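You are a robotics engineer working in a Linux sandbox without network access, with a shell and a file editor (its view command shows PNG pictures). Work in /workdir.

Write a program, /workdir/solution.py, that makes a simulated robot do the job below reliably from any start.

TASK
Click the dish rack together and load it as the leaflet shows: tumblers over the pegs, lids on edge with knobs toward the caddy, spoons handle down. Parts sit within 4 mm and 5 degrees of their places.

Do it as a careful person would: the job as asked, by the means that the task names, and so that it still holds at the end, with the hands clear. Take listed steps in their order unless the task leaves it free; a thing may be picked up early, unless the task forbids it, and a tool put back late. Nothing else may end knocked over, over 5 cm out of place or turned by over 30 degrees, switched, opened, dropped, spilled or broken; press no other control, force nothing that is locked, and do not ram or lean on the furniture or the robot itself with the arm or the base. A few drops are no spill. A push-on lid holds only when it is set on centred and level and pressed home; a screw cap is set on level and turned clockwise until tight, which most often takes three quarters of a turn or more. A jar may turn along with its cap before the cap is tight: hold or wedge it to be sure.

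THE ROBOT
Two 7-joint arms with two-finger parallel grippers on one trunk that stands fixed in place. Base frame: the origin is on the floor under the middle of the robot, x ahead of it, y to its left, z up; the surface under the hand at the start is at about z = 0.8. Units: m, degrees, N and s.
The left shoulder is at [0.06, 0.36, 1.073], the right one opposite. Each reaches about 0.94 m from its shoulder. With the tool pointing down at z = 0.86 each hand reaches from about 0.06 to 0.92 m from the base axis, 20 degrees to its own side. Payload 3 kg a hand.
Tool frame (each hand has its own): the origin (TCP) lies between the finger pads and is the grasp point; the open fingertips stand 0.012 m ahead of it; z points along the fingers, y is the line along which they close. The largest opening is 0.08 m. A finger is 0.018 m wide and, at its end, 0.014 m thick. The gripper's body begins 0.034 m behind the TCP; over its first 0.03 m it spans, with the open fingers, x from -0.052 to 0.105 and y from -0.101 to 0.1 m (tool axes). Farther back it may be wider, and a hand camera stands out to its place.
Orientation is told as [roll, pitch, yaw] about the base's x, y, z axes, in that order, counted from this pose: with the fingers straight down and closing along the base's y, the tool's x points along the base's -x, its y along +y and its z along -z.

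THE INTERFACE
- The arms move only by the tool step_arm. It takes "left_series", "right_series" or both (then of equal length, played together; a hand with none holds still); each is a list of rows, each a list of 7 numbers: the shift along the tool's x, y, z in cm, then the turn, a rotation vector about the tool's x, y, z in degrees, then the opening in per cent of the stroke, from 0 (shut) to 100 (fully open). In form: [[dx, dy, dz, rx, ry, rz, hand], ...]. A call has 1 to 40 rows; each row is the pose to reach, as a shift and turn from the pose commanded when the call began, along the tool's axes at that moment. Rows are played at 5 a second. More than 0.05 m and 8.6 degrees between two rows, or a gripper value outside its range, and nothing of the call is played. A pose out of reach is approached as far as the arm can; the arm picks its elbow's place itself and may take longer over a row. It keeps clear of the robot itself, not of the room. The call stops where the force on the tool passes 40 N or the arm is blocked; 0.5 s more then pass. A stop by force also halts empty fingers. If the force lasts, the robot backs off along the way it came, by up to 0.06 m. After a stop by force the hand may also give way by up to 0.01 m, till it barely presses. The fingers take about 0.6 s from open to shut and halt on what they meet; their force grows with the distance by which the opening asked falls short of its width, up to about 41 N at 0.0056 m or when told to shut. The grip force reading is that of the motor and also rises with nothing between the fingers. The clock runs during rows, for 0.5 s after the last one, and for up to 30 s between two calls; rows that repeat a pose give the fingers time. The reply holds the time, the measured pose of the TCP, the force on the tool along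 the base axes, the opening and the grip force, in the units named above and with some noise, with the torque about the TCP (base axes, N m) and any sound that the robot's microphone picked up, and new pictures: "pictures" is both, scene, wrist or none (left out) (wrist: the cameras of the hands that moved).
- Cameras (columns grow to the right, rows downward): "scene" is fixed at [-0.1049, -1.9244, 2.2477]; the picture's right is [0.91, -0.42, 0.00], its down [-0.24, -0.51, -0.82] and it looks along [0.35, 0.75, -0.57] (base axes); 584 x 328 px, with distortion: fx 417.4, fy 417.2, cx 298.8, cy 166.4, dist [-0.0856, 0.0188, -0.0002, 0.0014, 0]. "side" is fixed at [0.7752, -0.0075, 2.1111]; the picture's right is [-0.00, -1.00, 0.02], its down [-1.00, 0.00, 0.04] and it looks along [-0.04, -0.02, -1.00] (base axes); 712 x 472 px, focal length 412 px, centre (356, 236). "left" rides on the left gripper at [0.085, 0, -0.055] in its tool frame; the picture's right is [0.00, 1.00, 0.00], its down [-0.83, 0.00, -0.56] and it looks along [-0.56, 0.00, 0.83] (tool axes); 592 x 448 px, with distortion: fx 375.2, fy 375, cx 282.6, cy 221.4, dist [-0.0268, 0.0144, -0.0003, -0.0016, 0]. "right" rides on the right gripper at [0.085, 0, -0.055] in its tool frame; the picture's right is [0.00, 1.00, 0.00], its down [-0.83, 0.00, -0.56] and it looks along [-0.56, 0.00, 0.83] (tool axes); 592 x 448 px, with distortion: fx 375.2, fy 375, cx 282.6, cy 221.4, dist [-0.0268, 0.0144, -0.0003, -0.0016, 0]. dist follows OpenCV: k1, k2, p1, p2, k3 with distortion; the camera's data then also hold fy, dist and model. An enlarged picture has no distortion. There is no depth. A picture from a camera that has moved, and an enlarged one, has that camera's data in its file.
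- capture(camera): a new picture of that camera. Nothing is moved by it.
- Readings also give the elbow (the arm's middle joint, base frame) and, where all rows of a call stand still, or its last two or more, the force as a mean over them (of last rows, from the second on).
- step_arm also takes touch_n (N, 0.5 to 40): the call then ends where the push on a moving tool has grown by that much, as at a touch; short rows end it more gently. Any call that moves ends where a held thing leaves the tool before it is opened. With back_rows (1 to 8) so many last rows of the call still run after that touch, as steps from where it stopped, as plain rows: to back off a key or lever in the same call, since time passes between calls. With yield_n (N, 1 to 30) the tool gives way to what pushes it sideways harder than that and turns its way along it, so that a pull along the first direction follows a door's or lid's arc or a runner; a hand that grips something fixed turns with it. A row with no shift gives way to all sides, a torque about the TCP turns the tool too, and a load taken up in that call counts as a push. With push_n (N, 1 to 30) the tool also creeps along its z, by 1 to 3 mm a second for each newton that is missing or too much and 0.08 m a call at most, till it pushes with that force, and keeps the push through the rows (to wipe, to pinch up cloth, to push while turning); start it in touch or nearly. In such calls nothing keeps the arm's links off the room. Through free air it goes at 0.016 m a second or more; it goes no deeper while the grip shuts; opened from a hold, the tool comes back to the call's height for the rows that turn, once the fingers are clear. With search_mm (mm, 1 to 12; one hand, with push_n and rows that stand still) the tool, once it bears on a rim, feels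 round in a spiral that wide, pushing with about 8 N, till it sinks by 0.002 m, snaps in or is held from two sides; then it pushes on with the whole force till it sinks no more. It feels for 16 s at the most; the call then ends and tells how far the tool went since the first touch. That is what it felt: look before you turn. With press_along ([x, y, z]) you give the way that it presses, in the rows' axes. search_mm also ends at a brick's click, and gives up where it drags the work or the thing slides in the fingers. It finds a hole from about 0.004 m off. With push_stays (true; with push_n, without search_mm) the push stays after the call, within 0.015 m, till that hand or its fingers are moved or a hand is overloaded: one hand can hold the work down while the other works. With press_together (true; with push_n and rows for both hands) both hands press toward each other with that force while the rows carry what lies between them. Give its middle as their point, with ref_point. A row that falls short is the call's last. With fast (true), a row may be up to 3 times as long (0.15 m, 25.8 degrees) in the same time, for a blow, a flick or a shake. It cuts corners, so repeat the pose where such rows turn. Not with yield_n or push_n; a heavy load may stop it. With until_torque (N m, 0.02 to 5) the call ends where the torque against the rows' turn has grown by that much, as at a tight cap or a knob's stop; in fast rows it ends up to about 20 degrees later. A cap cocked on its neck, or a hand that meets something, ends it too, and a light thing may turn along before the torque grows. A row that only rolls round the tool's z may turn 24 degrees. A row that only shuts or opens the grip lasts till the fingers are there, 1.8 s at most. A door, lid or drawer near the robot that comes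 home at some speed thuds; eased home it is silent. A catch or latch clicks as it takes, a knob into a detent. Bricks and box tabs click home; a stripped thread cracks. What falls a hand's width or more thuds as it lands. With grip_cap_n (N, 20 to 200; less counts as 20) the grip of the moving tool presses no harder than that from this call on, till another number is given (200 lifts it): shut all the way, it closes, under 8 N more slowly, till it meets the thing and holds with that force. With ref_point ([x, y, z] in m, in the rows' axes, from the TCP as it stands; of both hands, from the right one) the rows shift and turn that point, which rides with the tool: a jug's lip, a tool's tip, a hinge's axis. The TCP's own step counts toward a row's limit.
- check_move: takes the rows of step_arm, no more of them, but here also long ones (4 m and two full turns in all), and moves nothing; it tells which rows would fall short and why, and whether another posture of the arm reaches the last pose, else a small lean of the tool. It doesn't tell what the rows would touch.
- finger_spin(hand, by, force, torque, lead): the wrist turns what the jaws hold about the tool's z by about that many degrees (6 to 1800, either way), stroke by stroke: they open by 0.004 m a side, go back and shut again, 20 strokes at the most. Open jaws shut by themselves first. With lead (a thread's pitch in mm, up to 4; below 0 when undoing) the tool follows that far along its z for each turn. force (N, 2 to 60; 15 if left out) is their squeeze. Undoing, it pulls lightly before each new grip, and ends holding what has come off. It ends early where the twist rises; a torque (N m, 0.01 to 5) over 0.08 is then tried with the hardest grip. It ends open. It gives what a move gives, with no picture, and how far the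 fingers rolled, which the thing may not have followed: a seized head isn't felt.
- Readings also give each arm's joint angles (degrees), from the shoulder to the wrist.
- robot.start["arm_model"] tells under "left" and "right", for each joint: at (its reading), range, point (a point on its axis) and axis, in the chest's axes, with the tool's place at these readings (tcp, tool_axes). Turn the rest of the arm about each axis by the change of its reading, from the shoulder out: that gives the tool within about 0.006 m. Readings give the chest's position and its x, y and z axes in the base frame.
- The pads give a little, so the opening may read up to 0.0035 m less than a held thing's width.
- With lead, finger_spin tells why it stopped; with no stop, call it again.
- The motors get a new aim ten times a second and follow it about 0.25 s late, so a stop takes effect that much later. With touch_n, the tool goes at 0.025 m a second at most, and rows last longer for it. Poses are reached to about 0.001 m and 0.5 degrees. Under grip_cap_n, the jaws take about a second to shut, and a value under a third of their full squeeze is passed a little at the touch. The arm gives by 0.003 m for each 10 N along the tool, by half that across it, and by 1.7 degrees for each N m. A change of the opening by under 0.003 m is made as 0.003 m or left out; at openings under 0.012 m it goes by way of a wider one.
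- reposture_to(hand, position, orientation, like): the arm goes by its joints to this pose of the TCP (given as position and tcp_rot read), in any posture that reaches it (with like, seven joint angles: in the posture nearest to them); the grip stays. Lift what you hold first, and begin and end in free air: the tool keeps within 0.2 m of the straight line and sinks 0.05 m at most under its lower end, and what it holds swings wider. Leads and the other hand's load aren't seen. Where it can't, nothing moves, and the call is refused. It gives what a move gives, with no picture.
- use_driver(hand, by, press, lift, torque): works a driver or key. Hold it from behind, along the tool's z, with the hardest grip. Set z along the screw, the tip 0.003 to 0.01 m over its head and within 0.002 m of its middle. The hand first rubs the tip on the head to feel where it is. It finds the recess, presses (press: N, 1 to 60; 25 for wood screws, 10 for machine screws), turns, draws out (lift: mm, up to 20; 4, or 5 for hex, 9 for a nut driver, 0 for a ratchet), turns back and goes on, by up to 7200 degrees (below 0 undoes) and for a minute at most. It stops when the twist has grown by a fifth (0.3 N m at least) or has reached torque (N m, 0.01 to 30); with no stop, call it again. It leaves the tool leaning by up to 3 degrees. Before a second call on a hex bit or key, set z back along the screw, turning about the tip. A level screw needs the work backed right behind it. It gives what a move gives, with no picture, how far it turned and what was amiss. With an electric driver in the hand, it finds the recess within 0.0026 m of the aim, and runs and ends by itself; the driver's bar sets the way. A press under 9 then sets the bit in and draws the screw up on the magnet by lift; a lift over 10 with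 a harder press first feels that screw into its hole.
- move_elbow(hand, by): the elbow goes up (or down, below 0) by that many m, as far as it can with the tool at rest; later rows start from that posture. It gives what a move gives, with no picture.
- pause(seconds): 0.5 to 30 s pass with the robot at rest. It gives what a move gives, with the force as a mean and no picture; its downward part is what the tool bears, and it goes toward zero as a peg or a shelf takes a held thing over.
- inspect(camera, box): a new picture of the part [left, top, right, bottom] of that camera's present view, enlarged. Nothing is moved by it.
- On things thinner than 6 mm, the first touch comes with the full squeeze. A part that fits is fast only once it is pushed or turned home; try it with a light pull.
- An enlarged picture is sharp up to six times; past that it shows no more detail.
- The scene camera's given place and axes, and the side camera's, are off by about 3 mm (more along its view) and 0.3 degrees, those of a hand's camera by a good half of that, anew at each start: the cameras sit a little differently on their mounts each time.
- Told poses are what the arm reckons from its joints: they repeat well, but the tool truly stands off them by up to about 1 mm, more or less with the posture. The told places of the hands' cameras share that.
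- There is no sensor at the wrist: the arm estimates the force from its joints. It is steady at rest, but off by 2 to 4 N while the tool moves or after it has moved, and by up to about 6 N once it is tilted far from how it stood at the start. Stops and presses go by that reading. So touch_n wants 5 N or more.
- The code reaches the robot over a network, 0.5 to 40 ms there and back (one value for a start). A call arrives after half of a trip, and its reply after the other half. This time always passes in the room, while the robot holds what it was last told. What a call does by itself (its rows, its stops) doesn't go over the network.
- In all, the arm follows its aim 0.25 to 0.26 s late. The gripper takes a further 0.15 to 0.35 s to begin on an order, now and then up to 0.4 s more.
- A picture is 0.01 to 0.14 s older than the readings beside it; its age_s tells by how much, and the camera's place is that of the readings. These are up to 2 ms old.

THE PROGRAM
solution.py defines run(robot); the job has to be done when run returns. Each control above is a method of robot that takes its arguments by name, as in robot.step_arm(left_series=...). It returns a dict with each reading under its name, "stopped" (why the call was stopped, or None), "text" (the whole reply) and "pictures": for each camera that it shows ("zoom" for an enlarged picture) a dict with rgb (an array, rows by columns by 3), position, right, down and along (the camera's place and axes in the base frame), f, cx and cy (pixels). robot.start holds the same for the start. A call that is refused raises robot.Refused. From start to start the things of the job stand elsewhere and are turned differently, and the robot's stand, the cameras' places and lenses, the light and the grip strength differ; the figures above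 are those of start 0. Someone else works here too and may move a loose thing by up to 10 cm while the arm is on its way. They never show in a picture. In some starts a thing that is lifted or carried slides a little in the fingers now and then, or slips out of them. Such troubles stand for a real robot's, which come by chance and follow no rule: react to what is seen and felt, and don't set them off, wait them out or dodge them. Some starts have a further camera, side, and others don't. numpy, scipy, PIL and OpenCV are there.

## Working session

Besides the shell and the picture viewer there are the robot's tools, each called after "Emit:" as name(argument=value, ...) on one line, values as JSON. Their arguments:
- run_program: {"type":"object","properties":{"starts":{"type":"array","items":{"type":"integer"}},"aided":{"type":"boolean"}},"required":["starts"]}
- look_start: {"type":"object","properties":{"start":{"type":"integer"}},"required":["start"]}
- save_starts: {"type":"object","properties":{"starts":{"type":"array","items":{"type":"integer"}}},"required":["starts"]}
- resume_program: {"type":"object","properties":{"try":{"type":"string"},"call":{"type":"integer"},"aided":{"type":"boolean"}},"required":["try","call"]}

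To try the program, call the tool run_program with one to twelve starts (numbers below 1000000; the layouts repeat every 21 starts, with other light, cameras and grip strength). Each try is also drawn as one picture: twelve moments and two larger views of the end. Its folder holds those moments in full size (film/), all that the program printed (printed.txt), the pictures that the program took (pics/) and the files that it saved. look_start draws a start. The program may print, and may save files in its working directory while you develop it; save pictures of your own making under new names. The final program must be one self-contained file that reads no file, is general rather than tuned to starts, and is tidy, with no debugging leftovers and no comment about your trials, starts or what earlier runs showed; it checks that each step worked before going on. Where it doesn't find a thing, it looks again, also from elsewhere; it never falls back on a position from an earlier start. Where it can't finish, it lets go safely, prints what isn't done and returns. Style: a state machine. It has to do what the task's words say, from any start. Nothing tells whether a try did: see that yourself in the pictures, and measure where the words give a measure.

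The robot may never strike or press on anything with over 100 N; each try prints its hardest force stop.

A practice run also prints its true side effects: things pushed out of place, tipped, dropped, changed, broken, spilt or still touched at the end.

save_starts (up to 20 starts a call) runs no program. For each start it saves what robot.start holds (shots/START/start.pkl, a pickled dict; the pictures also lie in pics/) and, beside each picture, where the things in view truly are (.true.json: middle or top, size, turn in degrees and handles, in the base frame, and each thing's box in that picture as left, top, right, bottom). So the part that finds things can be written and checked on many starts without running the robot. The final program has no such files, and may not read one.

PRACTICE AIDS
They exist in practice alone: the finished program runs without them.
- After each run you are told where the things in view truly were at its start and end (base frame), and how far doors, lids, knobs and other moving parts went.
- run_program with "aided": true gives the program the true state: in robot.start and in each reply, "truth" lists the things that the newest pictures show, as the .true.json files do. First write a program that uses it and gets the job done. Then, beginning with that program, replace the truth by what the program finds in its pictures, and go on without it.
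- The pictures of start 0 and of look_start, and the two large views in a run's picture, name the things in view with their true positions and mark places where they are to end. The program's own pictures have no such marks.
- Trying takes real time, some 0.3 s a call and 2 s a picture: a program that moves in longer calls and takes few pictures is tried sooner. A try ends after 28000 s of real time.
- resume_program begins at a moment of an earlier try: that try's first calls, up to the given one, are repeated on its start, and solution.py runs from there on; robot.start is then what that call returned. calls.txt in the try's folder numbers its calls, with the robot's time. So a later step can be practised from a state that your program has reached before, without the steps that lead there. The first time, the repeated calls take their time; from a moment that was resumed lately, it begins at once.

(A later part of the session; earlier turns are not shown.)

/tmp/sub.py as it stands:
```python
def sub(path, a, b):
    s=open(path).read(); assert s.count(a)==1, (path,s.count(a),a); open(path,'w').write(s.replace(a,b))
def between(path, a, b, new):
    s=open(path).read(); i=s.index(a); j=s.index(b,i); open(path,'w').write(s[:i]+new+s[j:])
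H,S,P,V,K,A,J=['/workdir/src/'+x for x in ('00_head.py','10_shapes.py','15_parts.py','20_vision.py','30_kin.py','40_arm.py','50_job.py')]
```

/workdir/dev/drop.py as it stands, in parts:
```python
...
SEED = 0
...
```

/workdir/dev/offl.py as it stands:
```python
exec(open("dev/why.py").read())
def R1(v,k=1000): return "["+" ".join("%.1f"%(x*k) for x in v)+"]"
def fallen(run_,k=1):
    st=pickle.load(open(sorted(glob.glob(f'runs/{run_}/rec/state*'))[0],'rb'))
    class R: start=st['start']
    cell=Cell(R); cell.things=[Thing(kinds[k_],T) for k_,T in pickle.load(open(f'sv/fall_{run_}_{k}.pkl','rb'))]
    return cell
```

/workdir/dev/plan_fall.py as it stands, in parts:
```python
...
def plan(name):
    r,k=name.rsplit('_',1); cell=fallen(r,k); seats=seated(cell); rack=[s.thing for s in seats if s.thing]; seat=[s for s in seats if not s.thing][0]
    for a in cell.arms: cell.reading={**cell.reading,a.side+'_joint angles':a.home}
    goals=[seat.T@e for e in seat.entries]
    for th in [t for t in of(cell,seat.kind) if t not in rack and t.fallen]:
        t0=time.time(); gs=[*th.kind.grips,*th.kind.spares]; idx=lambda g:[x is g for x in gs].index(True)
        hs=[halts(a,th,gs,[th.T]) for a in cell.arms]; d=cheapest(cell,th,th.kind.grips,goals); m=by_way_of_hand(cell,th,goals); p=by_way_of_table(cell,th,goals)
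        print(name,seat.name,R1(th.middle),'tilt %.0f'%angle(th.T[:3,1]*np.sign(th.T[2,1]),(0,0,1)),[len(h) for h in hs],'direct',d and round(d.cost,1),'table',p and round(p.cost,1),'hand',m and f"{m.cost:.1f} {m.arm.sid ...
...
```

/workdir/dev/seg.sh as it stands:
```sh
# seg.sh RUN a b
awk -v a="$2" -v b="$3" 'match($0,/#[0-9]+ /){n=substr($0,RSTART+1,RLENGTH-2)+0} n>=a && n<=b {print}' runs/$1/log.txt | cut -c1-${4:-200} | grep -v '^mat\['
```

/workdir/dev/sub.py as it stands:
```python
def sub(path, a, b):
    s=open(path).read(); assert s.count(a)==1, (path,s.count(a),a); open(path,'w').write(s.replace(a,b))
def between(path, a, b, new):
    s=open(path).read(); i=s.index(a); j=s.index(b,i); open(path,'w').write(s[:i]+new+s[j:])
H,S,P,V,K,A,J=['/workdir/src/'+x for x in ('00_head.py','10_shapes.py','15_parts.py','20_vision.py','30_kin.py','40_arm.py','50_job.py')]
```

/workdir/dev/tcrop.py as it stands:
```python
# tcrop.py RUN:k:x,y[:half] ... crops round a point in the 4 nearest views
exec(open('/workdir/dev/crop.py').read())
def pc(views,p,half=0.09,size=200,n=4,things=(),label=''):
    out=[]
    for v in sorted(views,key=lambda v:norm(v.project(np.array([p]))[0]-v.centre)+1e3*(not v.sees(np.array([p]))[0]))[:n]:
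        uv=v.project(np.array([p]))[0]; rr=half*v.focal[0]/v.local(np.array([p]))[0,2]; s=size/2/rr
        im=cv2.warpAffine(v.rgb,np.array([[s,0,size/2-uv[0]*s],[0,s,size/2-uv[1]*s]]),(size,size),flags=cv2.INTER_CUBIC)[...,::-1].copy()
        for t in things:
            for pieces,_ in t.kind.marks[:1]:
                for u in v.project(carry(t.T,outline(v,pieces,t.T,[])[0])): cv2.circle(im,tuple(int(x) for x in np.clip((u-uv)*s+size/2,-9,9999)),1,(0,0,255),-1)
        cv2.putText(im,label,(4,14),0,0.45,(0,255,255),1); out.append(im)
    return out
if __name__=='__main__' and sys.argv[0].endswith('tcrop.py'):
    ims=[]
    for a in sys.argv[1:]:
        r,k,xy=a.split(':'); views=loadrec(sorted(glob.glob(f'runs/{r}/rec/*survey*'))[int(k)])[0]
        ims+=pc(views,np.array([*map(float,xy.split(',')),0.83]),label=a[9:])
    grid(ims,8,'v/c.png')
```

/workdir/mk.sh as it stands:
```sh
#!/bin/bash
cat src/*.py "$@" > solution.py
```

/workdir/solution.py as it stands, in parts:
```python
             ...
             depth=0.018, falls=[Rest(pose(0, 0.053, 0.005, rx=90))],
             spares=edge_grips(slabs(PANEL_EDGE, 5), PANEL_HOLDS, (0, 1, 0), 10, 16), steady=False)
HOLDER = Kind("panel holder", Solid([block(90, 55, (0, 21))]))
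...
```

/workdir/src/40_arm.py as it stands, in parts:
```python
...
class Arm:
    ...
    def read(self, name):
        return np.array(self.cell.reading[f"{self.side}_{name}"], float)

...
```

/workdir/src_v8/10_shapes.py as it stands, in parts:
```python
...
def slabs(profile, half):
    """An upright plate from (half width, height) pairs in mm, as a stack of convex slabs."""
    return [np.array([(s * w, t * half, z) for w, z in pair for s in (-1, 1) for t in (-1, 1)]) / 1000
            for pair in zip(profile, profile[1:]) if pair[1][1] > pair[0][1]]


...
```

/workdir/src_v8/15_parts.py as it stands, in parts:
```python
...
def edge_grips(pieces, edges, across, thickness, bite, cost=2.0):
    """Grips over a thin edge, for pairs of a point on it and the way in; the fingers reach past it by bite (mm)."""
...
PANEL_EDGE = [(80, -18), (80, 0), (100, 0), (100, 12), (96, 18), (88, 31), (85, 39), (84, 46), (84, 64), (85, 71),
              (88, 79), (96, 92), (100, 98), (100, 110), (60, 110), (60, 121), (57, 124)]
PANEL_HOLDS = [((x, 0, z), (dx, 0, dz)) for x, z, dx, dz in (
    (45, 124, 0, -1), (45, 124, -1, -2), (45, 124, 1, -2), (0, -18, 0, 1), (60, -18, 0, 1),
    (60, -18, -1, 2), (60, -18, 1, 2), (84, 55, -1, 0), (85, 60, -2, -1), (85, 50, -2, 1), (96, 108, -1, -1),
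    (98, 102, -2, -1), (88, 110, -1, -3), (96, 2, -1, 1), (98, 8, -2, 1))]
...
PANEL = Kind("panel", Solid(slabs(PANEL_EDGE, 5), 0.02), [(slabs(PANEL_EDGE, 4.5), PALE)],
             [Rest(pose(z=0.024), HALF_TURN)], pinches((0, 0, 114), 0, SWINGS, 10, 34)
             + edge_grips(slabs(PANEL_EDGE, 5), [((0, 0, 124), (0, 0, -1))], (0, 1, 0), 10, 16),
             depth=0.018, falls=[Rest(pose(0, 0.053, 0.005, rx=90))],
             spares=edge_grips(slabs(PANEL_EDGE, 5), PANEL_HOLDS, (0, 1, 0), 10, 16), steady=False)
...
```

```bash
cd /workdir && grep -n "def turn\|def trace\|on_table" src/*.py && cp -r src src_v8 && cat > /tmp/t.py <<'EOF'
import sys; sys.argv=['x']
exec(open('dev/plan_fall.py').read())
base=list(PANEL.spares)
for bite in (12,9):
    PANEL.spares=base+edge_grips(slabs(PANEL_EDGE,5),PANEL_HOLDS,(0,1,0),10,bite,cost=4)
    plan('036_start1_1'); plan('036_start5_2')
EOF
OMP_NUM_THREADS=1 python /tmp/t.py; OMP_NUM_THREADS=1 python dev/resurvey.py show 036_start1:1 036_start3:2 036_start5:2
```

```text
src/20_vision.py:412:        on_table = (x > TABLE_FRONT) & (y < TABLE_LEFT) & (y > TABLE_RIGHT)
src/20_vision.py:413:        weight = volumes[0] ** 4 * np.exp(-norm(self.plan.xy - spot, axis=2, keepdims=True) / 0.1) * on_table + 1e-12
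src/40_arm.py:262:    def trace(self, goal):
src/50_job.py:482:    def turn(self, thing):
036_start1_1 end panel 2 [588.9 55.3 831.1] tilt 7 [0, 1] direct None table None hand 22.4 r62->31->4 sc65 [719.0 -76.2 1014.8] 7s
036_start5_2 end panel 1 [702.1 252.9 808.3] tilt 3 [0, 0] direct None table None hand None 1s
036_start1_1 end panel 2 [588.9 55.3 831.1] tilt 7 [5, 9] direct None table None hand 14.7 l51->5->None sc65 [638.9 -64.1 1077.5] 3s
036_start5_2 end panel 1 [702.1 252.9 808.3] tilt 3 [0, 0] direct None table None hand None 1s
```

View /workdir/v/c.png

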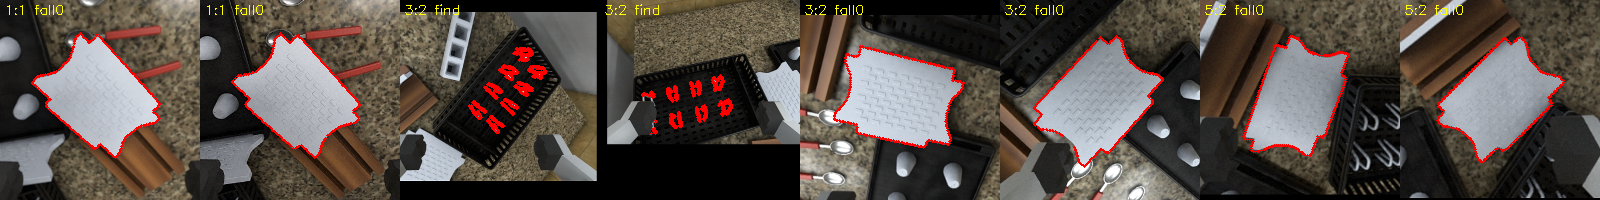

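```bash
cd /workdir && cat > /tmp/p9.py <<'EOF'
exec(open('/workdir/dev/sub.py').read())
sub(P, "             spares=edge_grips(slabs(PANEL_EDGE, 5), PANEL_HOLDS, (0, 1, 0), 10, 16), steady=False)",
"""             spares=[grip for bite, cost in ((16, 2), (10, 8))
                     for grip in edge_grips(slabs(PANEL_EDGE, 5), PANEL_HOLDS, (0, 1, 0), 10, bite, cost)],
             steady=False)""")
EOF
python /tmp/p9.py; cat > dev/e28.py <<'EOF'
DROPS = lambda rng: [f'lid {rng.integers(1, 5)}', 'caddy', f'spoon {rng.integers(1, 3)}']
SKIP = lambda job: [f'tumbler {k}' for k in range(1, 7)]
STOP_AFTER = 8; STOP_SEAT = 'spoon 3'; SEED = 5
EOF
./mk.sh dev/wrap.py dev/drop.py dev/e28.py && python -c "import ast;ast.parse(open('solution.py').read())"
```

```text
(no output)
```

Emit:
run_program(starts=[12,13,14,15,16,17,19,20], aided=true)

```text
start 12: the program ran to its end; ended at 761 s after 503 calls; force stops 0; side effects: none; picture: runs/039_start12/film.png
truly, at the start (base frame, m): rack base middle [0.738, -0.05, 0.829], turned 180.0 degrees; small tumbler middle [0.47, -0.35, 0.844], turned -88.0 degrees; small tumbler middle [0.473, -0.455, 0.844], turned -88.0 degrees; small tumbler middle [0.476, -0.56, 0.844], turned -88.0 degrees; small tumbler middle [0.565, -0.347, 0.844], turned -88.0 degrees; small tumbler middle [0.568, -0.452, 0.844], turned -88.0 degrees; small tumbler middle [0.571, -0.557, 0.844], turned -88.0 degrees; rack basket middle [0.907, 0.381, 0.837], turned -170.0 degrees; large washed lid middle [0.861, -0.354, 0.823], turned -88.0 degrees; large washed lid middle [0.866, -0.539, 0.823], turned -88.0 degrees; small washed lid middle [0.691, -0.364, 0.823], turned -88.0 degrees; small washed lid middle [0.699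, -0.605, 0.823], turned 93.0 degrees; spoon caddy middle [0.55, 0.454, 0.842], turned -19.0 degrees; red-handled spoon middle [0.519, 0.115, 0.805], turned 99.0 degrees; red-handled spoon middle [0.52, 0.026, 0.805], turned 84.0 degrees; red-handled spoon middle [0.496, -0.057, 0.805], turned 92.0 degrees
truly, at the end (base frame, m): rack base middle [0.76, -0.049, 0.829], turned 180.0 degrees; small tumbler middle [0.47, -0.35, 0.844], turned -88.0 degrees; small tumbler middle [0.473, -0.455, 0.844], turned -88.0 degrees; small tumbler middle [0.476, -0.56, 0.844], turned -88.0 degrees; small tumbler middle [0.565, -0.347, 0.844], turned -88.0 degrees; small tumbler middle [0.568, -0.452, 0.844], turned -88.0 degrees; small tumbler middle [0.571, -0.557, 0.844], turned -88.0 degrees; rack basket middle [0.76, -0.048, 0.979], turned 180.0 degrees; large washed lid middle [0.76, 0.077, 1.04], turned -180.0 degrees; large washed lid middle [0.76, 0.007, 1.04], turned 179.0 degrees; small washed lid middle [0.76, -0.063, 1.023], turned 180.0 degrees; small washed lid middle [0.759, -0.133, 1.023], turned -180.0 degrees; spoon caddy middle [0.76, -0.203, 1.003], turned -180.0 degrees; red-handled spoon middle [0.519, 0.115, 0.805], turned 99.0 degrees; red-handled spoon middle [0.52, 0.026, 0.805], turned 84.0 degrees; red-handled spoon middle [0.496, -0.057, 0.805], turned 92.0 degrees
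survey 1 missing []
#144 lid 1 approach: the large lid is no longer where it was
survey 2 missing []
DROP lid 1 leg 2/3 share 0.59 [781.6 -396.4 1104.7]
  #190 heard: thud
carry: the large lid has left the hand
survey 3 missing []
DROP caddy leg 1/4 share 0.54 [690.9 374.8 967.5]
carry: the caddy has left the hand
survey 4 missing []
DROP spoon 1 leg 2/3 share 0.43 [699.3 -420.2 1080.1]
  #414 heard: thud
carry: the spoon has left the hand
survey 5 missing []
Not done: tumbler 1, tumbler 2, tumbler 3, tumbler 4, tumbler 5, tumbler 6, spoon 3, spoon 4, spoon 5
calls 502 sim 760.6 real 1101

start 13: the program ran to its end; ended at 370 s after 251 calls; force stops 0; side effects: none; picture: runs/039_start13/film.png
truly, at the start (base frame, m): rack base middle [0.756, -0.013, 0.829], turned 6.0 degrees; small tumbler middle [0.453, -0.325, 0.844], turned -88.0 degrees; small tumbler middle [0.456, -0.43, 0.844], turned -88.0 degrees; small tumbler middle [0.459, -0.535, 0.844], turned -88.0 degrees; small tumbler middle [0.548, -0.322, 0.844], turned -88.0 degrees; small tumbler middle [0.551, -0.427, 0.844], turned -88.0 degrees; small tumbler middle [0.554, -0.532, 0.844], turned -88.0 degrees; rack basket middle [0.924, 0.425, 0.837], turned -44.0 degrees; large washed lid middle [0.843, -0.327, 0.823], turned -88.0 degrees; large washed lid middle [0.868, -0.585, 0.823], turned 180.0 degrees; small washed lid middle [0.673, -0.338, 0.823], turned -88.0 degrees; small washed lid middle [0.679, -0.503, 0.823], turned -88.0 degrees; spoon caddy middle [0.424, 0.364, 0.842], turned 93.0 degrees; red-handled spoon middle [0.522, 0.148, 0.805], turned 90.0 degrees; red-handled spoon middle [0.505, 0.091, 0.805], turned 83.0 degrees; red-handled spoon middle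 [0.495, 0.024, 0.805], turned 94.0 degrees
truly, at the end (base frame, m): rack base middle [0.755, -0.075, 0.829], turned 0.0 degrees; small tumbler middle [0.452, -0.331, 0.844], turned -90.0 degrees; small tumbler middle [0.453, -0.436, 0.844], turned -90.0 degrees; small tumbler middle [0.454, -0.541, 0.844], turned -90.0 degrees; small tumbler middle [0.547, -0.33, 0.844], turned -90.0 degrees; small tumbler middle [0.548, -0.435, 0.844], turned -90.0 degrees; small tumbler middle [0.549, -0.54, 0.844], turned -90.0 degrees; rack basket middle [0.754, -0.074, 0.979], turned -180.0 degrees; large washed lid middle [0.842, -0.343, 0.823], turned -89.0 degrees; large washed lid middle [0.862, -0.6, 0.823], turned 179.0 degrees; small washed lid middle [0.672, -0.349, 0.823], turned -90.0 degrees; small washed lid middle [0.674, -0.514, 0.823], turned -90.0 degrees; spoon caddy middle [0.424, 0.364, 0.842], turned 93.0 degrees; red-handled spoon middle [0.522, 0.148, 0.805], turned 90.0 degrees; red-handled spoon middle [0.505, 0.091, 0.805], turned 83.0 degrees; red-handled spoon middle [0.495, 0.024, 0.805], turned 94.0 degrees
survey 1 missing []
#129 basket align: the rack is no longer where it was
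survey 2 missing []
#198 jam basket
#207 jam basket
#216 jam basket
#225 jam basket
#228 basket align: the rack is no longer where it was
#229 basket carry: there is no room for the left arm
#230 basket carry: there is no room for the left arm
#231 basket carry: there is no room for the left arm
#232 basket carry: there is no room for the left arm
#233 basket carry: there is no room for the left arm
#234 basket carry: there is no room for the left arm
#235 basket carry: there is no room for the left arm
#236 basket carry: there is no room for the left arm
#237 basket carry: there is no room for the left arm
#238 basket carry: there is no room for the left arm
#239 basket carry: there is no room for the left arm
#240 basket carry: there is no room for the left arm
#241 basket carry: there is no room for the left arm
#242 basket carry: there is no room for the left arm
#243 basket carry: there is no room for the left arm
#244 basket carry: there is no room for the left arm
#245 basket carry: there is no room for the left arm
#246 basket carry: there is no room for the left arm
Not done: tumbler 1, tumbler 2, tumbler 3, tumbler 4, tumbler 5, tumbler 6, basket, lid 1, lid 2, lid 3, lid 4, caddy, spoon 1, spoon 2, spoon 3, spoon 4, spoon 5
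calls 251 sim 369.6 real 664

start 14: the program ran to its end; ended at 778 s after 420 calls; force stops 0; side effects: drain caddy on the floor; picture: runs/039_start14/film.png
truly, at the start (base frame, m): rack base middle [0.807, -0.172, 0.829], turned -7.0 degrees; small tumbler middle [0.468, -0.446, 0.844], turned -91.0 degrees; small tumbler middle [0.467, -0.55, 0.844], turned -91.0 degrees; small tumbler middle [0.465, -0.655, 0.844], turned -91.0 degrees; small tumbler middle [0.563, -0.447, 0.844], turned -91.0 degrees; small tumbler middle [0.562, -0.552, 0.844], turned -91.0 degrees; small tumbler middle [0.56, -0.657, 0.844], turned -91.0 degrees; rack basket middle [0.868, 0.289, 0.837], turned -166.0 degrees; large washed lid middle [0.85, -0.49, 0.823], turned -180.0 degrees; large washed lid middle [0.856, -0.706, 0.823], turned 178.0 degrees; small washed lid middle [0.689, -0.489, 0.823], turned 93.0 degrees; small washed lid middle [0.693, -0.753, 0.823], turned -96.0 degrees; spoon caddy middle [0.547, 0.39, 0.842], turned -179.0 degrees; red-handled spoon middle [0.488, -0.022, 0.805], turned 82.0 degrees; red-handled spoon middle [0.534, -0.089, 0.805], turned 87.0 degrees; red-handled spoon middle [0.553, -0.149, 0.805], turned 94.0 degrees
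truly, at the end (base frame, m): rack base middle [0.541, 0.288, 0.841], turned -90.0 degrees; small tumbler middle [0.468, -0.446, 0.844], turned -91.0 degrees; small tumbler middle [0.467, -0.55, 0.844], turned -91.0 degrees; small tumbler middle [0.465, -0.655, 0.844], turned -91.0 degrees; small tumbler middle [0.563, -0.447, 0.844], turned -91.0 degrees; small tumbler middle [0.562, -0.552, 0.844], turned -91.0 degrees; small tumbler middle [0.56, -0.657, 0.844], turned -91.0 degrees; rack basket middle [0.869, 0.33, 0.837], turned -171.0 degrees; large washed lid middle [0.85, -0.49, 0.823], turned -180.0 degrees; large washed lid middle [0.856, -0.706, 0.823], turned 178.0 degrees; small washed lid middle [0.689, -0.489, 0.823], turned 93.0 degrees; small washed lid middle [0.693, -0.753, 0.823], turned -96.0 degrees; spoon caddy middle [0.4, 0.589, 0.018], turned 32.0 degrees; red-handled spoon middle [0.488, -0.021, 0.805], turned 83.0 degrees; red-handled spoon middle [0.534, -0.089, 0.805], turned 87.0 degrees; red-handled spoon middle [0.553, -0.149, 0.805], turned 94.0 degrees
survey 1 missing []
#47 end panel 1 l5/2 [-0.2 -3.6 0.3] 1.9 REJECTED
#79 end panel 1 l6/1 [770.4 47.5 885.4] [770.7 51.2 829.0]
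#92 end panel 1 align: the rack is no longer where it was
survey 2 missing ['caddy', 'panel']
survey 3 missing ['panel']
#179 end panel 1 l2/1 [685.9 296.5 885.8] [770.7 51.2 829.0]
  #190 heard: thud
#193 end panel 1 align: the rack is no longer where it was
survey 4 missing ['spoon', 'caddy', 'panel']
survey 5 missing ['spoon', 'caddy', 'panel']
survey 6 missing ['spoon', 'caddy', 'panel']
#319 end panel 1 l3/1 [635.1 270.3 884.9] [770.7 51.2 829.0]
#333 end panel 1 align: the rack is no longer where it was
survey 7 missing ['caddy', 'panel']
survey 8 missing ['caddy', 'panel']
Not done: end panel 1, end panel 2, tumbler 1, tumbler 2, tumbler 3, tumbler 4, tumbler 5, tumbler 6, basket, lid 1, lid 2, lid 3, lid 4, caddy, spoon 1, spoon 2, spoon 3, spoon 4, spoon 5
calls 420 sim 778.2 real 1825

start 15: the program ran to its end; ended at 934 s after 560 calls; force stops 0; side effects: none; picture: runs/039_start15/film.png
truly, at the start (base frame, m): rack base middle [0.775, -0.187, 0.829], turned -3.0 degrees; small tumbler middle [0.456, -0.512, 0.844], turned -87.0 degrees; small tumbler middle [0.461, -0.617, 0.844], turned -87.0 degrees; small tumbler middle [0.467, -0.722, 0.844], turned -87.0 degrees; small tumbler middle [0.551, -0.507, 0.844], turned -87.0 degrees; small tumbler middle [0.556, -0.612, 0.844], turned -87.0 degrees; small tumbler middle [0.562, -0.716, 0.844], turned -87.0 degrees; rack basket middle [0.839, 0.212, 0.837], turned 66.0 degrees; large washed lid middle [0.846, -0.506, 0.823], turned -87.0 degrees; large washed lid middle [0.856, -0.69, 0.823], turned -87.0 degrees; small washed lid middle [0.676, -0.52, 0.823], turned -87.0 degrees; small washed lid middle [0.685, -0.759, 0.823], turned 116.0 degrees; spoon caddy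 middle [0.517, 0.322, 0.842], turned -88.0 degrees; red-handled spoon middle [0.497, -0.079, 0.805], turned 83.0 degrees; red-handled spoon middle [0.508, -0.149, 0.805], turned 87.0 degrees; red-handled spoon middle [0.512, -0.2, 0.805], turned 90.0 degrees
truly, at the end (base frame, m): rack base middle [0.76, -0.139, 0.829], turned 0.0 degrees; small tumbler middle [0.456, -0.512, 0.844], turned -87.0 degrees; small tumbler middle [0.461, -0.617, 0.844], turned -87.0 degrees; small tumbler middle [0.467, -0.722, 0.844], turned -87.0 degrees; small tumbler middle [0.551, -0.507, 0.844], turned -87.0 degrees; small tumbler middle [0.556, -0.612, 0.844], turned -87.0 degrees; small tumbler middle [0.562, -0.716, 0.844], turned -87.0 degrees; rack basket middle [0.761, -0.138, 0.979], turned -180.0 degrees; large washed lid middle [0.761, -0.014, 1.04], turned 180.0 degrees; large washed lid middle [0.761, -0.084, 1.04], turned 179.0 degrees; small washed lid middle [0.762, -0.154, 1.022], turned 175.0 degrees; small washed lid middle [0.762, -0.213, 1.026], turned 148.0 degrees; spoon caddy middle [0.764, -0.274, 1.034], turned -180.0 degrees; red-handled spoon middle [0.497, -0.079, 0.805], turned 83.0 degrees; red-handled spoon middle [0.508, -0.149, 0.805], turned 87.0 degrees; red-handled spoon middle [0.512, -0.2, 0.805], turned 90.0 degrees
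survey 1 missing []
DROP lid 4 leg 1/2 share 0.92 [745.5 -392.3 1114.3]
  #241 heard: thud
carry: the small lid has left the hand
survey 2 missing []
#278 lid 4 HAND r4/22 scoop42 [714.0 -447.6 825.5] [642.6 155.6 1141.5]
DROP caddy leg 3/3 share 0.38 [682.3 -226.6 1200.7]
carry: the caddy has left the hand
survey 3 missing ['caddy']
survey 4 missing ['caddy']
survey 5 missing ['caddy']
survey 6 missing ['caddy']
survey 7 missing ['caddy']
survey 8 missing []
Not done: tumbler 1, tumbler 2, tumbler 3, tumbler 4, tumbler 5, tumbler 6, caddy, spoon 1, spoon 2, spoon 3, spoon 4, spoon 5
calls 559 sim 934.1 real 1448

start 16: the program ran to its end; ended at 1034 s after 600 calls; force stops 0; side effects: none; picture: runs/039_start16/film.png
truly, at the start (base frame, m): rack base middle [0.757, -0.117, 0.829], turned -177.0 degrees; small tumbler middle [0.461, -0.404, 0.844], turned -90.0 degrees; small tumbler middle [0.462, -0.509, 0.844], turned -90.0 degrees; small tumbler middle [0.463, -0.614, 0.844], turned -90.0 degrees; small tumbler middle [0.556, -0.404, 0.844], turned -90.0 degrees; small tumbler middle [0.557, -0.509, 0.844], turned -90.0 degrees; small tumbler middle [0.558, -0.614, 0.844], turned -90.0 degrees; rack basket middle [0.906, 0.289, 0.837], turned -4.0 degrees; large washed lid middle [0.852, -0.416, 0.823], turned -90.0 degrees; large washed lid middle [0.853, -0.601, 0.823], turned -90.0 degrees; small washed lid middle [0.682, -0.423, 0.823], turned -90.0 degrees; small washed lid middle [0.683, -0.588, 0.823], turned -90.0 degrees; spoon caddy middle [0.667, 0.406, 0.842], turned -75.0 degrees; red-handled spoon middle [0.492, 0.055, 0.805], turned 88.0 degrees; red-handled spoon middle [0.483, -0.016, 0.805], turned 90.0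 degrees; red-handled spoon middle [0.536, -0.071, 0.805], turned 85.0 degrees
truly, at the end (base frame, m): rack base middle [0.761, -0.11, 0.829], turned -180.0 degrees; small tumbler middle [0.461, -0.404, 0.844], turned -90.0 degrees; small tumbler middle [0.462, -0.509, 0.844], turned -90.0 degrees; small tumbler middle [0.463, -0.614, 0.844], turned -90.0 degrees; small tumbler middle [0.556, -0.404, 0.844], turned -90.0 degrees; small tumbler middle [0.557, -0.509, 0.844], turned -90.0 degrees; small tumbler middle [0.558, -0.614, 0.844], turned -90.0 degrees; rack basket middle [0.762, -0.109, 0.979], turned -180.0 degrees; large washed lid middle [0.762, 0.011, 1.036], turned 179.0 degrees; large washed lid middle [0.762, -0.059, 1.036], turned 175.0 degrees; small washed lid middle [0.529, 0.411, 0.819], turned 120.0 degrees; small washed lid middle [0.703, -0.129, 1.023], turned -36.0 degrees; spoon caddy middle [0.667, 0.406, 0.842], turned -75.0 degrees; red-handled spoon middle [0.492, 0.055, 0.805], turned 88.0 degrees; red-handled spoon middle [0.483, -0.016, 0.805], turned 90.0 degrees; red-handled spoon middle [0.536, -0.071, 0.805], turned 85.0 degrees
survey 1 missing []
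#143 basket grasp: the basket has left the hand
survey 2 missing []
DROP lid 3 leg 2/5 share 0.47 [652.4 -464.3 914.4]
carry: the small lid has left the hand
survey 3 missing []
#339 lid 3 align: the small lid has left the hand
survey 4 missing ['small lid']
survey 5 missing ['small lid']
survey 6 missing ['small lid']
#489 jam lid 3
#492 lid 3 align: the small lid isn't seen where it should be
survey 7 missing ['small lid']
survey 8 missing ['small lid']
Not done: tumbler 1, tumbler 2, tumbler 3, tumbler 4, tumbler 5, tumbler 6, lid 3, lid 4, caddy, spoon 1, spoon 2, spoon 3, spoon 4, spoon 5
calls 589 sim 1033.8 real 1550

start 17: the program ran to its end; ended at 884 s after 518 calls; force stops 0; side effects: none; picture: runs/039_start17/film.png
truly, at the start (base frame, m): rack base middle [0.731, -0.092, 0.829], turned 178.0 degrees; small tumbler middle [0.47, -0.387, 0.844], turned -93.0 degrees; small tumbler middle [0.465, -0.492, 0.844], turned -93.0 degrees; small tumbler middle [0.46, -0.597, 0.844], turned -93.0 degrees; small tumbler middle [0.564, -0.392, 0.844], turned -93.0 degrees; small tumbler middle [0.56, -0.497, 0.844], turned -93.0 degrees; small tumbler middle [0.555, -0.601, 0.844], turned -93.0 degrees; rack basket middle [0.869, 0.246, 0.837], turned -96.0 degrees; large washed lid middle [0.858, -0.42, 0.823], turned -93.0 degrees; large washed lid middle [0.85, -0.605, 0.823], turned -93.0 degrees; small washed lid middle [0.688, -0.417, 0.823], turned -93.0 degrees; small washed lid middle [0.681, -0.582, 0.823], turned -93.0 degrees; spoon caddy middle [0.561, 0.446, 0.842], turned -138.0 degrees; red-handled spoon middle [0.49, 0.03, 0.805], turned 78.0 degrees; red-handled spoon middle [0.511, -0.048, 0.805], turned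 90.0 degrees; red-handled spoon middle [0.501, -0.104, 0.805], turned 85.0 degrees
truly, at the end (base frame, m): rack base middle [0.76, -0.088, 0.829], turned -180.0 degrees; small tumbler middle [0.47, -0.387, 0.844], turned -93.0 degrees; small tumbler middle [0.465, -0.492, 0.844], turned -93.0 degrees; small tumbler middle [0.46, -0.597, 0.844], turned -93.0 degrees; small tumbler middle [0.564, -0.392, 0.844], turned -93.0 degrees; small tumbler middle [0.56, -0.497, 0.844], turned -93.0 degrees; small tumbler middle [0.555, -0.601, 0.844], turned -93.0 degrees; rack basket middle [0.762, -0.089, 0.979], turned -180.0 degrees; large washed lid middle [0.76, 0.03, 1.036], turned 178.0 degrees; large washed lid middle [0.761, -0.039, 1.036], turned 171.0 degrees; small washed lid middle [0.762, -0.106, 1.02], turned 165.0 degrees; small washed lid middle [0.762, -0.176, 1.02], turned 171.0 degrees; spoon caddy middle [0.792, -0.143, 1.066], turned 178.0 degrees; red-handled spoon middle [0.49, 0.03, 0.805], turned 78.0 degrees; red-handled spoon middle [0.511, -0.048, 0.805], turned 90.0 degrees; red-handled spoon middle [0.501, -0.104, 0.805], turned 85.0 degrees
survey 1 missing []
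DROP lid 4 leg 1/3 share 0.13 [690.5 -537.3 908.2]
carry: the small lid has left the hand
survey 2 missing []
DROP caddy leg 2/3 share 0.71 [709.9 -76.8 1209.2]
carry: the caddy has left the hand
survey 3 missing ['caddy']
survey 4 missing ['caddy']
survey 5 missing ['caddy']
survey 6 missing ['caddy']
survey 7 missing ['caddy']
survey 8 missing ['caddy']
Not done: tumbler 1, tumbler 2, tumbler 3, tumbler 4, tumbler 5, tumbler 6, caddy, spoon 1, spoon 2, spoon 3, spoon 4, spoon 5
calls 517 sim 884.3 real 1363

start 19: the program ran to its end; ended at 957 s after 612 calls; force stops 0; side effects: none; picture: runs/039_start19/film.png
truly, at the start (base frame, m): rack base middle [0.797, -0.067, 0.829], turned 178.0 degrees; small tumbler middle [0.499, -0.357, 0.844], turned -90.0 degrees; small tumbler middle [0.499, -0.462, 0.844], turned -90.0 degrees; small tumbler middle [0.499, -0.567, 0.844], turned -90.0 degrees; small tumbler middle [0.594, -0.357, 0.844], turned -90.0 degrees; small tumbler middle [0.594, -0.462, 0.844], turned -90.0 degrees; small tumbler middle [0.594, -0.567, 0.844], turned -90.0 degrees; rack basket middle [0.864, 0.33, 0.837], turned 178.0 degrees; large washed lid middle [0.889, -0.373, 0.823], turned -90.0 degrees; large washed lid middle [0.889, -0.558, 0.823], turned -90.0 degrees; small washed lid middle [0.719, -0.378, 0.823], turned -90.0 degrees; small washed lid middle [0.719, -0.543, 0.823], turned -90.0 degrees; spoon caddy middle [0.584, 0.486, 0.842], turned -175.0 degrees; red-handled spoon middle [0.555, 0.074, 0.805], turned 94.0 degrees; red-handled spoon middle [0.565, 0.013, 0.805], turned 91.0 degrees; red-handled spoon middle [0.58, -0.052, 0.805], turned 86.0 degrees
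truly, at the end (base frame, m): rack base middle [0.78, -0.078, 0.829], turned 180.0 degrees; small tumbler middle [0.499, -0.357, 0.844], turned -90.0 degrees; small tumbler middle [0.499, -0.462, 0.844], turned -90.0 degrees; small tumbler middle [0.499, -0.567, 0.844], turned -90.0 degrees; small tumbler middle [0.594, -0.357, 0.844], turned -90.0 degrees; small tumbler middle [0.594, -0.462, 0.844], turned -90.0 degrees; small tumbler middle [0.594, -0.567, 0.844], turned -90.0 degrees; rack basket middle [0.781, -0.077, 0.979], turned 180.0 degrees; large washed lid middle [0.781, -0.023, 1.04], turned 176.0 degrees; large washed lid middle [0.782, 0.047, 1.04], turned 179.0 degrees; small washed lid middle [0.781, -0.162, 1.023], turned -3.0 degrees; small washed lid middle [0.781, -0.092, 1.023], turned 19.0 degrees; spoon caddy middle [0.78, -0.233, 1.003], turned 180.0 degrees; red-handled spoon middle [0.555, 0.074, 0.805], turned 94.0 degrees; red-handled spoon middle [0.818, -0.232, 1.045], turned 180.0 degrees; red-handled spoon middle [0.859, -0.233, 1.045], turned 169.0 degrees
survey 1 missing []
DROP lid 1 leg 2/3 share 0.45 [799.0 -401.7 1076.2]
  #149 heard: thud
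carry: the large lid has left the hand
survey 2 missing ['small lid']
survey 3 missing ['small lid']
#244 lid 2 r1/3 [732.2 -423.5 847.0] [781.5 -0.7 1039.8]
survey 4 missing []
DROP caddy leg 1/1 share 0.20 [589.7 402.6 972.8]
carry: the caddy has left the hand
survey 5 missing []
#409 caddy PARK r27/7 scoop55 [540.9 413.4 819.0] [485.0 220.0 800.0]
DROP spoon 1 leg 3/3 share 0.46 [845.2 -348.4 1121.4]
  #466 heard: thud
carry: the spoon has left the hand
survey 6 missing []
#544 spoon 2 grasp: the spoon has left the hand
survey 7 missing []
Not done: tumbler 1, tumbler 2, tumbler 3, tumbler 4, tumbler 5, tumbler 6, spoon 3, spoon 4, spoon 5
calls 611 sim 957.0 real 1511

start 20: the program ran to its end; ended at 830 s after 532 calls; force stops 0; side effects: none; picture: runs/039_start20/film.png
truly, at the start (base frame, m): rack base middle [0.781, -0.106, 0.829], turned 176.0 degrees; small tumbler middle [0.473, -0.395, 0.844], turned -90.0 degrees; small tumbler middle [0.473, -0.5, 0.844], turned -90.0 degrees; small tumbler middle [0.473, -0.605, 0.844], turned -90.0 degrees; small tumbler middle [0.568, -0.395, 0.844], turned -90.0 degrees; small tumbler middle [0.568, -0.5, 0.844], turned -90.0 degrees; small tumbler middle [0.568, -0.605, 0.844], turned -90.0 degrees; rack basket middle [0.907, 0.325, 0.837], turned -129.0 degrees; large washed lid middle [0.863, -0.41, 0.823], turned -90.0 degrees; large washed lid middle [0.844, -0.681, 0.823], turned 86.0 degrees; small washed lid middle [0.693, -0.415, 0.823], turned -90.0 degrees; small washed lid middle [0.682, -0.595, 0.823], turned 175.0 degrees; spoon caddy middle [0.525, 0.457, 0.842], turned -51.0 degrees; red-handled spoon middle [0.537, 0.036, 0.805], turned 85.0 degrees; red-handled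 spoon middle [0.541, -0.034, 0.805], turned 84.0 degrees; red-handled spoon middle [0.519, -0.114, 0.805], turned 88.0 degrees
truly, at the end (base frame, m): rack base middle [0.759, -0.091, 0.829], turned -180.0 degrees; small tumbler middle [0.473, -0.395, 0.844], turned -90.0 degrees; small tumbler middle [0.473, -0.5, 0.844], turned -90.0 degrees; small tumbler middle [0.473, -0.605, 0.844], turned -90.0 degrees; small tumbler middle [0.568, -0.395, 0.844], turned -90.0 degrees; small tumbler middle [0.564, -0.501, 0.844], turned -91.0 degrees; small tumbler middle [0.568, -0.605, 0.844], turned -90.0 degrees; rack basket middle [0.759, -0.09, 0.979], turned 180.0 degrees; large washed lid middle [0.759, -0.035, 1.04], turned 175.0 degrees; large washed lid middle [0.759, 0.034, 1.04], turned -2.0 degrees; small washed lid middle [0.759, -0.105, 1.023], turned 179.0 degrees; small washed lid middle [0.759, -0.175, 1.023], turned 180.0 degrees; spoon caddy middle [0.777, 0.256, 0.818], turned -118.0 degrees; red-handled spoon middle [0.537, 0.036, 0.805], turned 85.0 degrees; red-handled spoon middle [0.541, -0.034, 0.805], turned 84.0 degrees; red-handled spoon middle [0.519, -0.114, 0.805], turned 88.0 degrees
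survey 1 missing []
DROP lid 1 leg 2/3 share 0.60 [769.2 -411.0 1106.9]
  #143 heard: thud
carry: the large lid has left the hand
survey 2 missing []
#205 lid 2 r0/5 [662.9 -492.4 842.4] [759.4 -12.4 1039.4]
DROP caddy leg 1/1 share 0.73 [664.9 309.5 979.5]
carry: the caddy has left the hand
survey 3 missing []
#333 caddy choose: no arm can bring a caddy to its seat
survey 4 missing []
#373 caddy choose: no arm can bring a caddy to its seat
survey 5 missing []
#413 caddy choose: no arm can bring a caddy to its seat
survey 6 missing []
#451 caddy choose: no arm can bring a caddy to its seat
survey 7 missing []
#491 caddy choose: no arm can bring a caddy to its seat
survey 8 missing []
Not done: tumbler 1, tumbler 2, tumbler 3, tumbler 4, tumbler 5, tumbler 6, caddy, spoon 1, spoon 2, spoon 3, spoon 4, spoon 5
calls 531 sim 830.2 real 1281
```

```bash
cd /workdir && bash dev/seg.sh 039_start14 44 90 185 | grep -v "^STATE"; 
```

```text
  #44 t=85.8 r step p=[0.6616, -0.1198, 0.8286] r=[-0.3, 1.9, 90.3] F=[-0.6, 0.2, 0.7] w=0.0238
  #45 t=87.3 r step p=[0.661, -0.1198, 0.9279] r=[-0.3, 1.9, 90.3] F=[-1.1, 0.4, -1.4] w=0.0238
  #46 t=88.8 r step p=[0.6611, -0.1198, 0.9283] r=[-0.3, 1.9, 90.3] F=[-0.1, -0.3, -1.5] w=0.0799
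    fit@47 check base [0.6 0.6 -0.0] [-0.0 0.0 0.2] s=0.99 n=97
#47 end panel 1 l5/2 [570.5 142.6 877.2] [769.9 50.1 829.0]
  #48 t=91.8 r repo p=[0.3214, -0.5798, 1.2483] r=[-0.2, -10.2, -40.2] F=[-1.1, -0.6, 1.3] w=0.0799
  #49 t=94.6 l repo p=[0.5702, 0.143, 1.0383] r=[0.2, -0.2, -75.6] F=[-0.9, -1.1, -0.3] w=0.0799
    fit@50 approach panel [-0.5 1.7 0.0] [0.0 0.0 0.1] s=0.80 n=67
  #51 t=96.6 l step p=[0.5702, 0.1442, 0.9734] r=[-0.1, 0.0, -75.6] F=[-0.6, 1.4, -0.1] w=0.0337
    fit@52 approach panel [0.3 -0.7 0.1] [0.0 0.0 -0.0] s=0.91 n=39
  #53 t=98.5 l step p=[0.57, 0.1433, 0.9379] r=[-0.1, 0.0, -75.6] F=[-1.3, -0.2, 0.6] w=0.0337
  #54 t=99.8 l step p=[0.5701, 0.1434, 0.9379] r=[-0.1, 0.0, -75.6] F=[-1.3, -0.2, 0.6] w=0.0099
  #55 t=100.7 l step p=[0.5698, 0.1433, 0.9485] r=[0.0, 0.0, -75.6] F=[-1.8, 0.0, -1.4] w=0.0099
  #56 t=101.6 l step p=[0.5697, 0.1436, 0.9909] r=[-0.1, 0.0, -75.6] F=[-0.8, -0.5, -2.3] w=0.0099
  #57 t=104.3 l repo p=[0.7698, 0.0498, 0.996] r=[-0.1, 0.0, 0.3] F=[-1.9, -0.3, -2.1] w=0.0099
  #58 t=107.8 r repo p=[0.7211, -0.226, 1.152] r=[0.1, -20.7, 79.9] F=[-1.0, 0.9, 0.1] w=0.0799
    fit@59 align panel [-2.0 -0.1 0.7] [0.0 -0.0 0.1] s=0.95 n=93 | base [0.9 0.6 0.1] [0.0 -0.0 0.1] s=0.97 n=96
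  #61 t=108.9 l step p=[0.7683, 0.0508, 0.9727] r=[-0.1, -0.1, 0.2] F=[-0.8, 0.4, -1.6] w=0.0099
    fit@62 align panel [-0.0 -0.1 -0.3] [0.1 0.0 0.0] s=0.94 n=92 | base [-0.0 0.1 0.0] [0.0 -0.0 0.0] s=0.98 n=98
  #64 t=109.8 l step p=[0.7684, 0.0509, 0.9722] r=[-0.1, 0.0, 0.7] F=[-0.6, -0.1, -1.4] w=0.0099
  #65 t=111.7 l step p=[0.7684, 0.0499, 0.9474] r=[-0.1, 0.0, 0.7] F=[-1.0, -1.0, 0.5] w=0.0099 stopped in row 1 (left hand): the force on the tool changed by as much as was asked; the 
  #66 t=112.6 l step p=[0.7685, 0.0498, 0.9473] r=[0.0, 0.0, 0.7] F=[-0.7, -1.0, 3.4] w=0.0099
  #67 t=113.5 l step p=[0.7685, 0.0498, 0.9473] r=[0.0, 0.0, 0.7] F=[-0.8, -0.9, 5.9] w=0.0099
  #68 t=114.4 l step p=[0.7685, 0.0499, 0.9472] r=[-0.1, -0.1, 0.7] F=[-0.3, -1.9, 8.6] w=0.0099
  #69 t=115.3 l step p=[0.7685, 0.0499, 0.9472] r=[-0.1, -0.1, 0.7] F=[-0.4, -1.9, 10.0] w=0.0099
  #70 t=116.2 l step p=[0.7686, 0.0499, 0.9472] r=[-0.1, -0.1, 0.7] F=[-1.2, -1.4, 14.4] w=0.0099
  #71 t=117.1 l step p=[0.7688, 0.0498, 0.9471] r=[-0.1, -0.1, 0.7] F=[-1.5, -1.3, 16.0] w=0.0099
  #72 t=118.0 l step p=[0.7693, 0.0496, 0.9471] r=[-0.2, -0.2, 0.7] F=[-2.4, -0.9, 18.9] w=0.0099
  #73 t=118.9 l step p=[0.7687, 0.0492, 0.9462] r=[-0.1, -0.2, 0.7] F=[-4.2, -0.6, 20.9] w=0.0099 heard: snap
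  #74 t=119.6 l step p=[0.7687, 0.0492, 0.9462] r=[-0.1, -0.2, 0.7] F=[-1.2, -1.4, 11.7] w=0.0099
  #75 t=121.5 l step p=[0.7688, 0.0493, 0.9462] r=[-0.1, -0.2, 0.7] F=[0.2, -0.3, 0.0] w=0.034
  #76 t=122.9 l step p=[0.7691, 0.0502, 1.0377] r=[-0.1, -0.2, 0.7] F=[-1.8, -0.4, 0.1] w=0.034
  #77 t=124.4 l step p=[0.769, 0.05, 1.0373] r=[-0.1, -0.2, 0.7] F=[-1.9, -0.1, 0.3] w=0.0799
    fit@78 check panel [-0.1 -3.2 0.1] [-1.8 0.3 0.3] s=0.79 n=79 | base [0.1 0.4 -0.2] [0.0 -0.0 0.0] s=0.92 n=80
    fit@78 check panel [0.0 -0.1 0.1] [-0.1 -0.1 -0.1] s=0.80 n=81 | base [0.1 0.4 -0.2] [0.0 -0.0 -0.0] s=0.93 n=80
#47 end panel 1 l5/2 [-0.2 -3.6 0.3] 1.9 REJECTED
#79 end panel 1 l6/1 [770.4 47.5 885.4] [770.7 51.2 829.0]
  #80 t=128.2 r repo p=[0.3218, -0.579, 1.2486] r=[0.1, -9.9, -39.9] F=[-1.1, -0.5, -0.8] w=0.0799
  #81 t=129.8 l repo p=[0.7701, 0.0491, 1.0459] r=[-2.0, -14.8, 1.2] F=[-1.0, 0.3, 0.4] w=0.0799
    fit@82 approach panel [-0.3 -0.1 0.0] [-0.1 0.0 0.1] s=0.96 n=61
  #83 t=131.0 l step p=[0.771, 0.05, 0.9822] r=[-2.0, -14.8, 1.2] F=[-1.6, 0.1, -0.1] w=0.0337
    fit@84 approach panel [0.6 -0.2 -0.1] [0.1 -0.0 -0.1] s=0.85 n=44
  #85 t=133.0 l step p=[0.7708, 0.049, 0.9457] r=[-2.0, -14.7, 0.7] F=[-0.8, 0.4, -0.4] w=0.0337
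  #86 t=134.1 l step p=[0.7708, 0.049, 0.9458] r=[-1.5, -14.7, 0.7] F=[-0.2, -0.2, -0.3] w=0.0102
  #87 t=134.9 l step p=[0.7706, 0.0495, 0.9555] r=[-1.1, -14.8, 0.5] F=[-1.1, -0.5, -4.9] w=0.0102
  #88 t=135.8 l step p=[0.77, 0.0506, 0.9991] r=[-1.7, -14.9, 0.7] F=[-0.5, 0.5, -4.2] w=0.0102
  #89 t=136.6 l repo p=[0.771, 0.0511, 0.996] r=[-0.1, -14.8, 0.2] F=[-0.2, -0.6, -5.0] w=0.0102
  #90 t=140.1 r repo p=[0.7228, -0.2248, 1.1524] r=[-0.3, -20.7, 80.1] F=[0.1, -0.3, 0.4] w=0.0799
    fit@91 align panel [0.6 0.1 0.3] [-1.7 -0.0 0.6] s=0.89 n=87 | base [1.2 -0.9 -0.2] [-0.0 -0.0 0.1] s=0.07 n=2
TROUBLE the rack is no longer where it was
```

```bash
cd /workdir && bash dev/seg.sh 039_start13 108 131 185 | grep -v "^STATE"; grep -n "^#.* base" runs/039_start13/log.txt | head -3
```

```text
  #108 t=164.0 r step p=[0.7594, -0.1972, 0.9456] r=[0.1, -15.2, 0.3] F=[0.7, 0.2, 1.1] w=0.0339
  #109 t=165.4 r step p=[0.7601, -0.1991, 1.0386] r=[0.3, -14.6, 0.3] F=[-0.1, -0.2, -0.5] w=0.0339
  #110 t=166.9 r step p=[0.7601, -0.199, 1.0387] r=[0.3, -14.7, 0.3] F=[0.1, -0.2, 0.0] w=0.0801
    fit@111 check panel [0.4 -0.6 -0.4] [-1.7 -0.0 0.2] s=0.75 n=40 | base [0.1 -0.1 -0.2] [-0.0 -0.0 0.0] s=0.96 n=94
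    fit@111 check panel [0.1 -0.0 -0.2] [-0.0 0.0 -0.0] s=0.74 n=40 | base [0.1 -0.1 -0.2] [-0.0 -0.0 0.0] s=0.96 n=94
#112 basket l65/5 [925.4 425.3 837.8] [759.0 -29.1 939.0]
  #113 t=170.2 r repo p=[0.3212, -0.5793, 1.2493] r=[0.1, -9.8, -39.9] F=[0.8, 0.0, 0.3] w=0.0801
  #114 t=172.3 l repo p=[0.8025, 0.2964, 0.9611] r=[0.0, 0.3, -44.0] F=[-0.3, 0.4, 0.6] w=0.0801
    fit@115 approach basket [-0.2 0.7 0.0] [0.0 -0.1 0.1] s=0.91 n=80
  #116 t=174.4 l step p=[0.8025, 0.3001, 0.8942] r=[0.2, 0.0, -43.9] F=[-0.6, 0.4, -0.2] w=0.0297
    fit@117 approach basket [-0.1 -0.0 0.3] [0.1 0.0 0.0] s=0.94 n=89
  #118 t=176.4 l step p=[0.8021, 0.299, 0.8596] r=[0.2, 0.0, -43.9] F=[-0.5, -0.2, 0.7] w=0.0297
  #119 t=177.6 l step p=[0.8019, 0.2991, 0.8595] r=[0.1, 0.0, -44.3] F=[-1.6, 0.1, 0.8] w=0.0051
  #120 t=178.3 l step p=[0.8015, 0.2987, 0.8684] r=[-0.8, 0.0, -44.4] F=[-0.5, 0.2, -4.0] w=0.0051
  #121 t=179.2 l step p=[0.8007, 0.2979, 0.9102] r=[-0.5, 0.1, -44.4] F=[-1.1, 0.5, -3.5] w=0.0057
  #122 t=181.0 l repo p=[0.7094, 0.2749, 1.0338] r=[-0.5, 0.6, -78.5] F=[1.2, 0.5, -3.9] w=0.0063
  #123 t=183.9 l repo p=[0.7591, 0.149, 1.0503] r=[-0.9, 1.1, -179.5] F=[0.0, 2.2, -4.1] w=0.0069
  #124 t=186.8 r repo p=[0.7197, -0.259, 1.2138] r=[0.0, -20.6, 80.1] F=[0.4, 0.6, 0.5] w=0.0801
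    fit@125 align basket [1.4 -1.9 1.1] [0.7 -2.2 0.1] s=0.25 n=24 | base [-0.3 -4.9 -0.3] [0.1 -0.0 -0.6] s=0.60 n=47
    fit@125 align basket [2.6 -1.3 -1.1] [0.8 -1.3 -0.4] s=0.29 n=24 | base [0.2 -4.9 -0.5] [0.1 -0.0 -0.4] s=0.60 n=48
    fit@125 align basket [-0.1 -1.2 -0.2] [-0.0 -4.7 -0.1] s=0.23 n=20 | base [-0.4 -3.7 -0.2] [0.1 -0.0 -0.6] s=0.61 n=47
    fit@125 align basket [2.9 -1.5 -1.0] [-0.0 2.9 -0.3] s=0.26 n=20 | base [2.3 -6.3 -0.7] [0.1 -0.0 -0.2] s=0.54 n=45
    fit@125 align basket [-0.7 -2.0 -2.9] [2.6 -1.0 -0.5] s=0.19 n=16 | base [-0.9 -4.8 -0.2] [0.0 -0.1 -0.3] s=0.54 n=48
    fit@125 align basket [0.1 0.2 -0.6] [0.3 -0.6 -0.2] s=0.34 n=33 | base [-0.9 -5.3 -0.4] [0.1 -0.0 -0.6] s=0.60 n=45
  #127 t=190.1 l step p=[0.7573, 0.1404, 1.0236] r=[0.6, 7.0, 179.2] F=[-0.8, 3.2, -3.8] w=0.0057
    fit@128 align basket [-1.9 0.9 1.9] [1.8 5.8 1.1] s=0.68 n=65 | base [0.0 0.0 0.0] [0.0 0.0 0.0] s=0.00 n=0
    fit@128 align basket [-1.9 0.9 1.9] [2.0 10.8 1.2] s=0.74 n=68 | base [0.0 0.0 0.0] [0.0 0.0 0.0] s=0.00 n=0
    fit@128 align basket [-1.9 0.9 2.0] [1.9 0.8 1.0] s=0.67 n=63 | base [0.0 0.4 0.0] [-0.0 -0.0 0.0] s=0.01 n=0
    fit@128 align basket [0.4 0.2 2.9] [0.8 9.1 0.6] s=0.33 n=33 | base [0.1 0.1 0.0] [-0.0 0.0 0.0] s=0.00 n=0
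    fit@128 align basket [-1.9 0.9 2.0] [1.9 -4.1 0.9] s=0.66 n=63 | base [0.0 0.3 0.0] [-0.0 -0.0 0.0] s=0.00 n=0
    fit@128 align basket [-0.1 0.0 0.2] [0.2 0.4 0.0] s=0.80 n=72 | base [-0.2 -0.0 -0.0] [0.0 -0.0 -0.1] s=0.02 n=0
TROUBLE the rack is no longer where it was
  #130 t=193.7 l step p=[0.7578, 0.1409, 1.0739] r=[1.0, 6.4, 178.7] F=[-1.1, 0.7, -4.4] w=0.006
  #131 t=196.4 r repo p=[0.3215, -0.5798, 1.2491] r=[-0.2, -10.1, -40.0] F=[-0.1, -0.3, 0.8] w=0.0801
26:#30 base r5/3 [756.8 -13.3 829.1] [760.0 -30.0 800.0]
51:#30 base r5/3 [759.7 -29.1] 0
```

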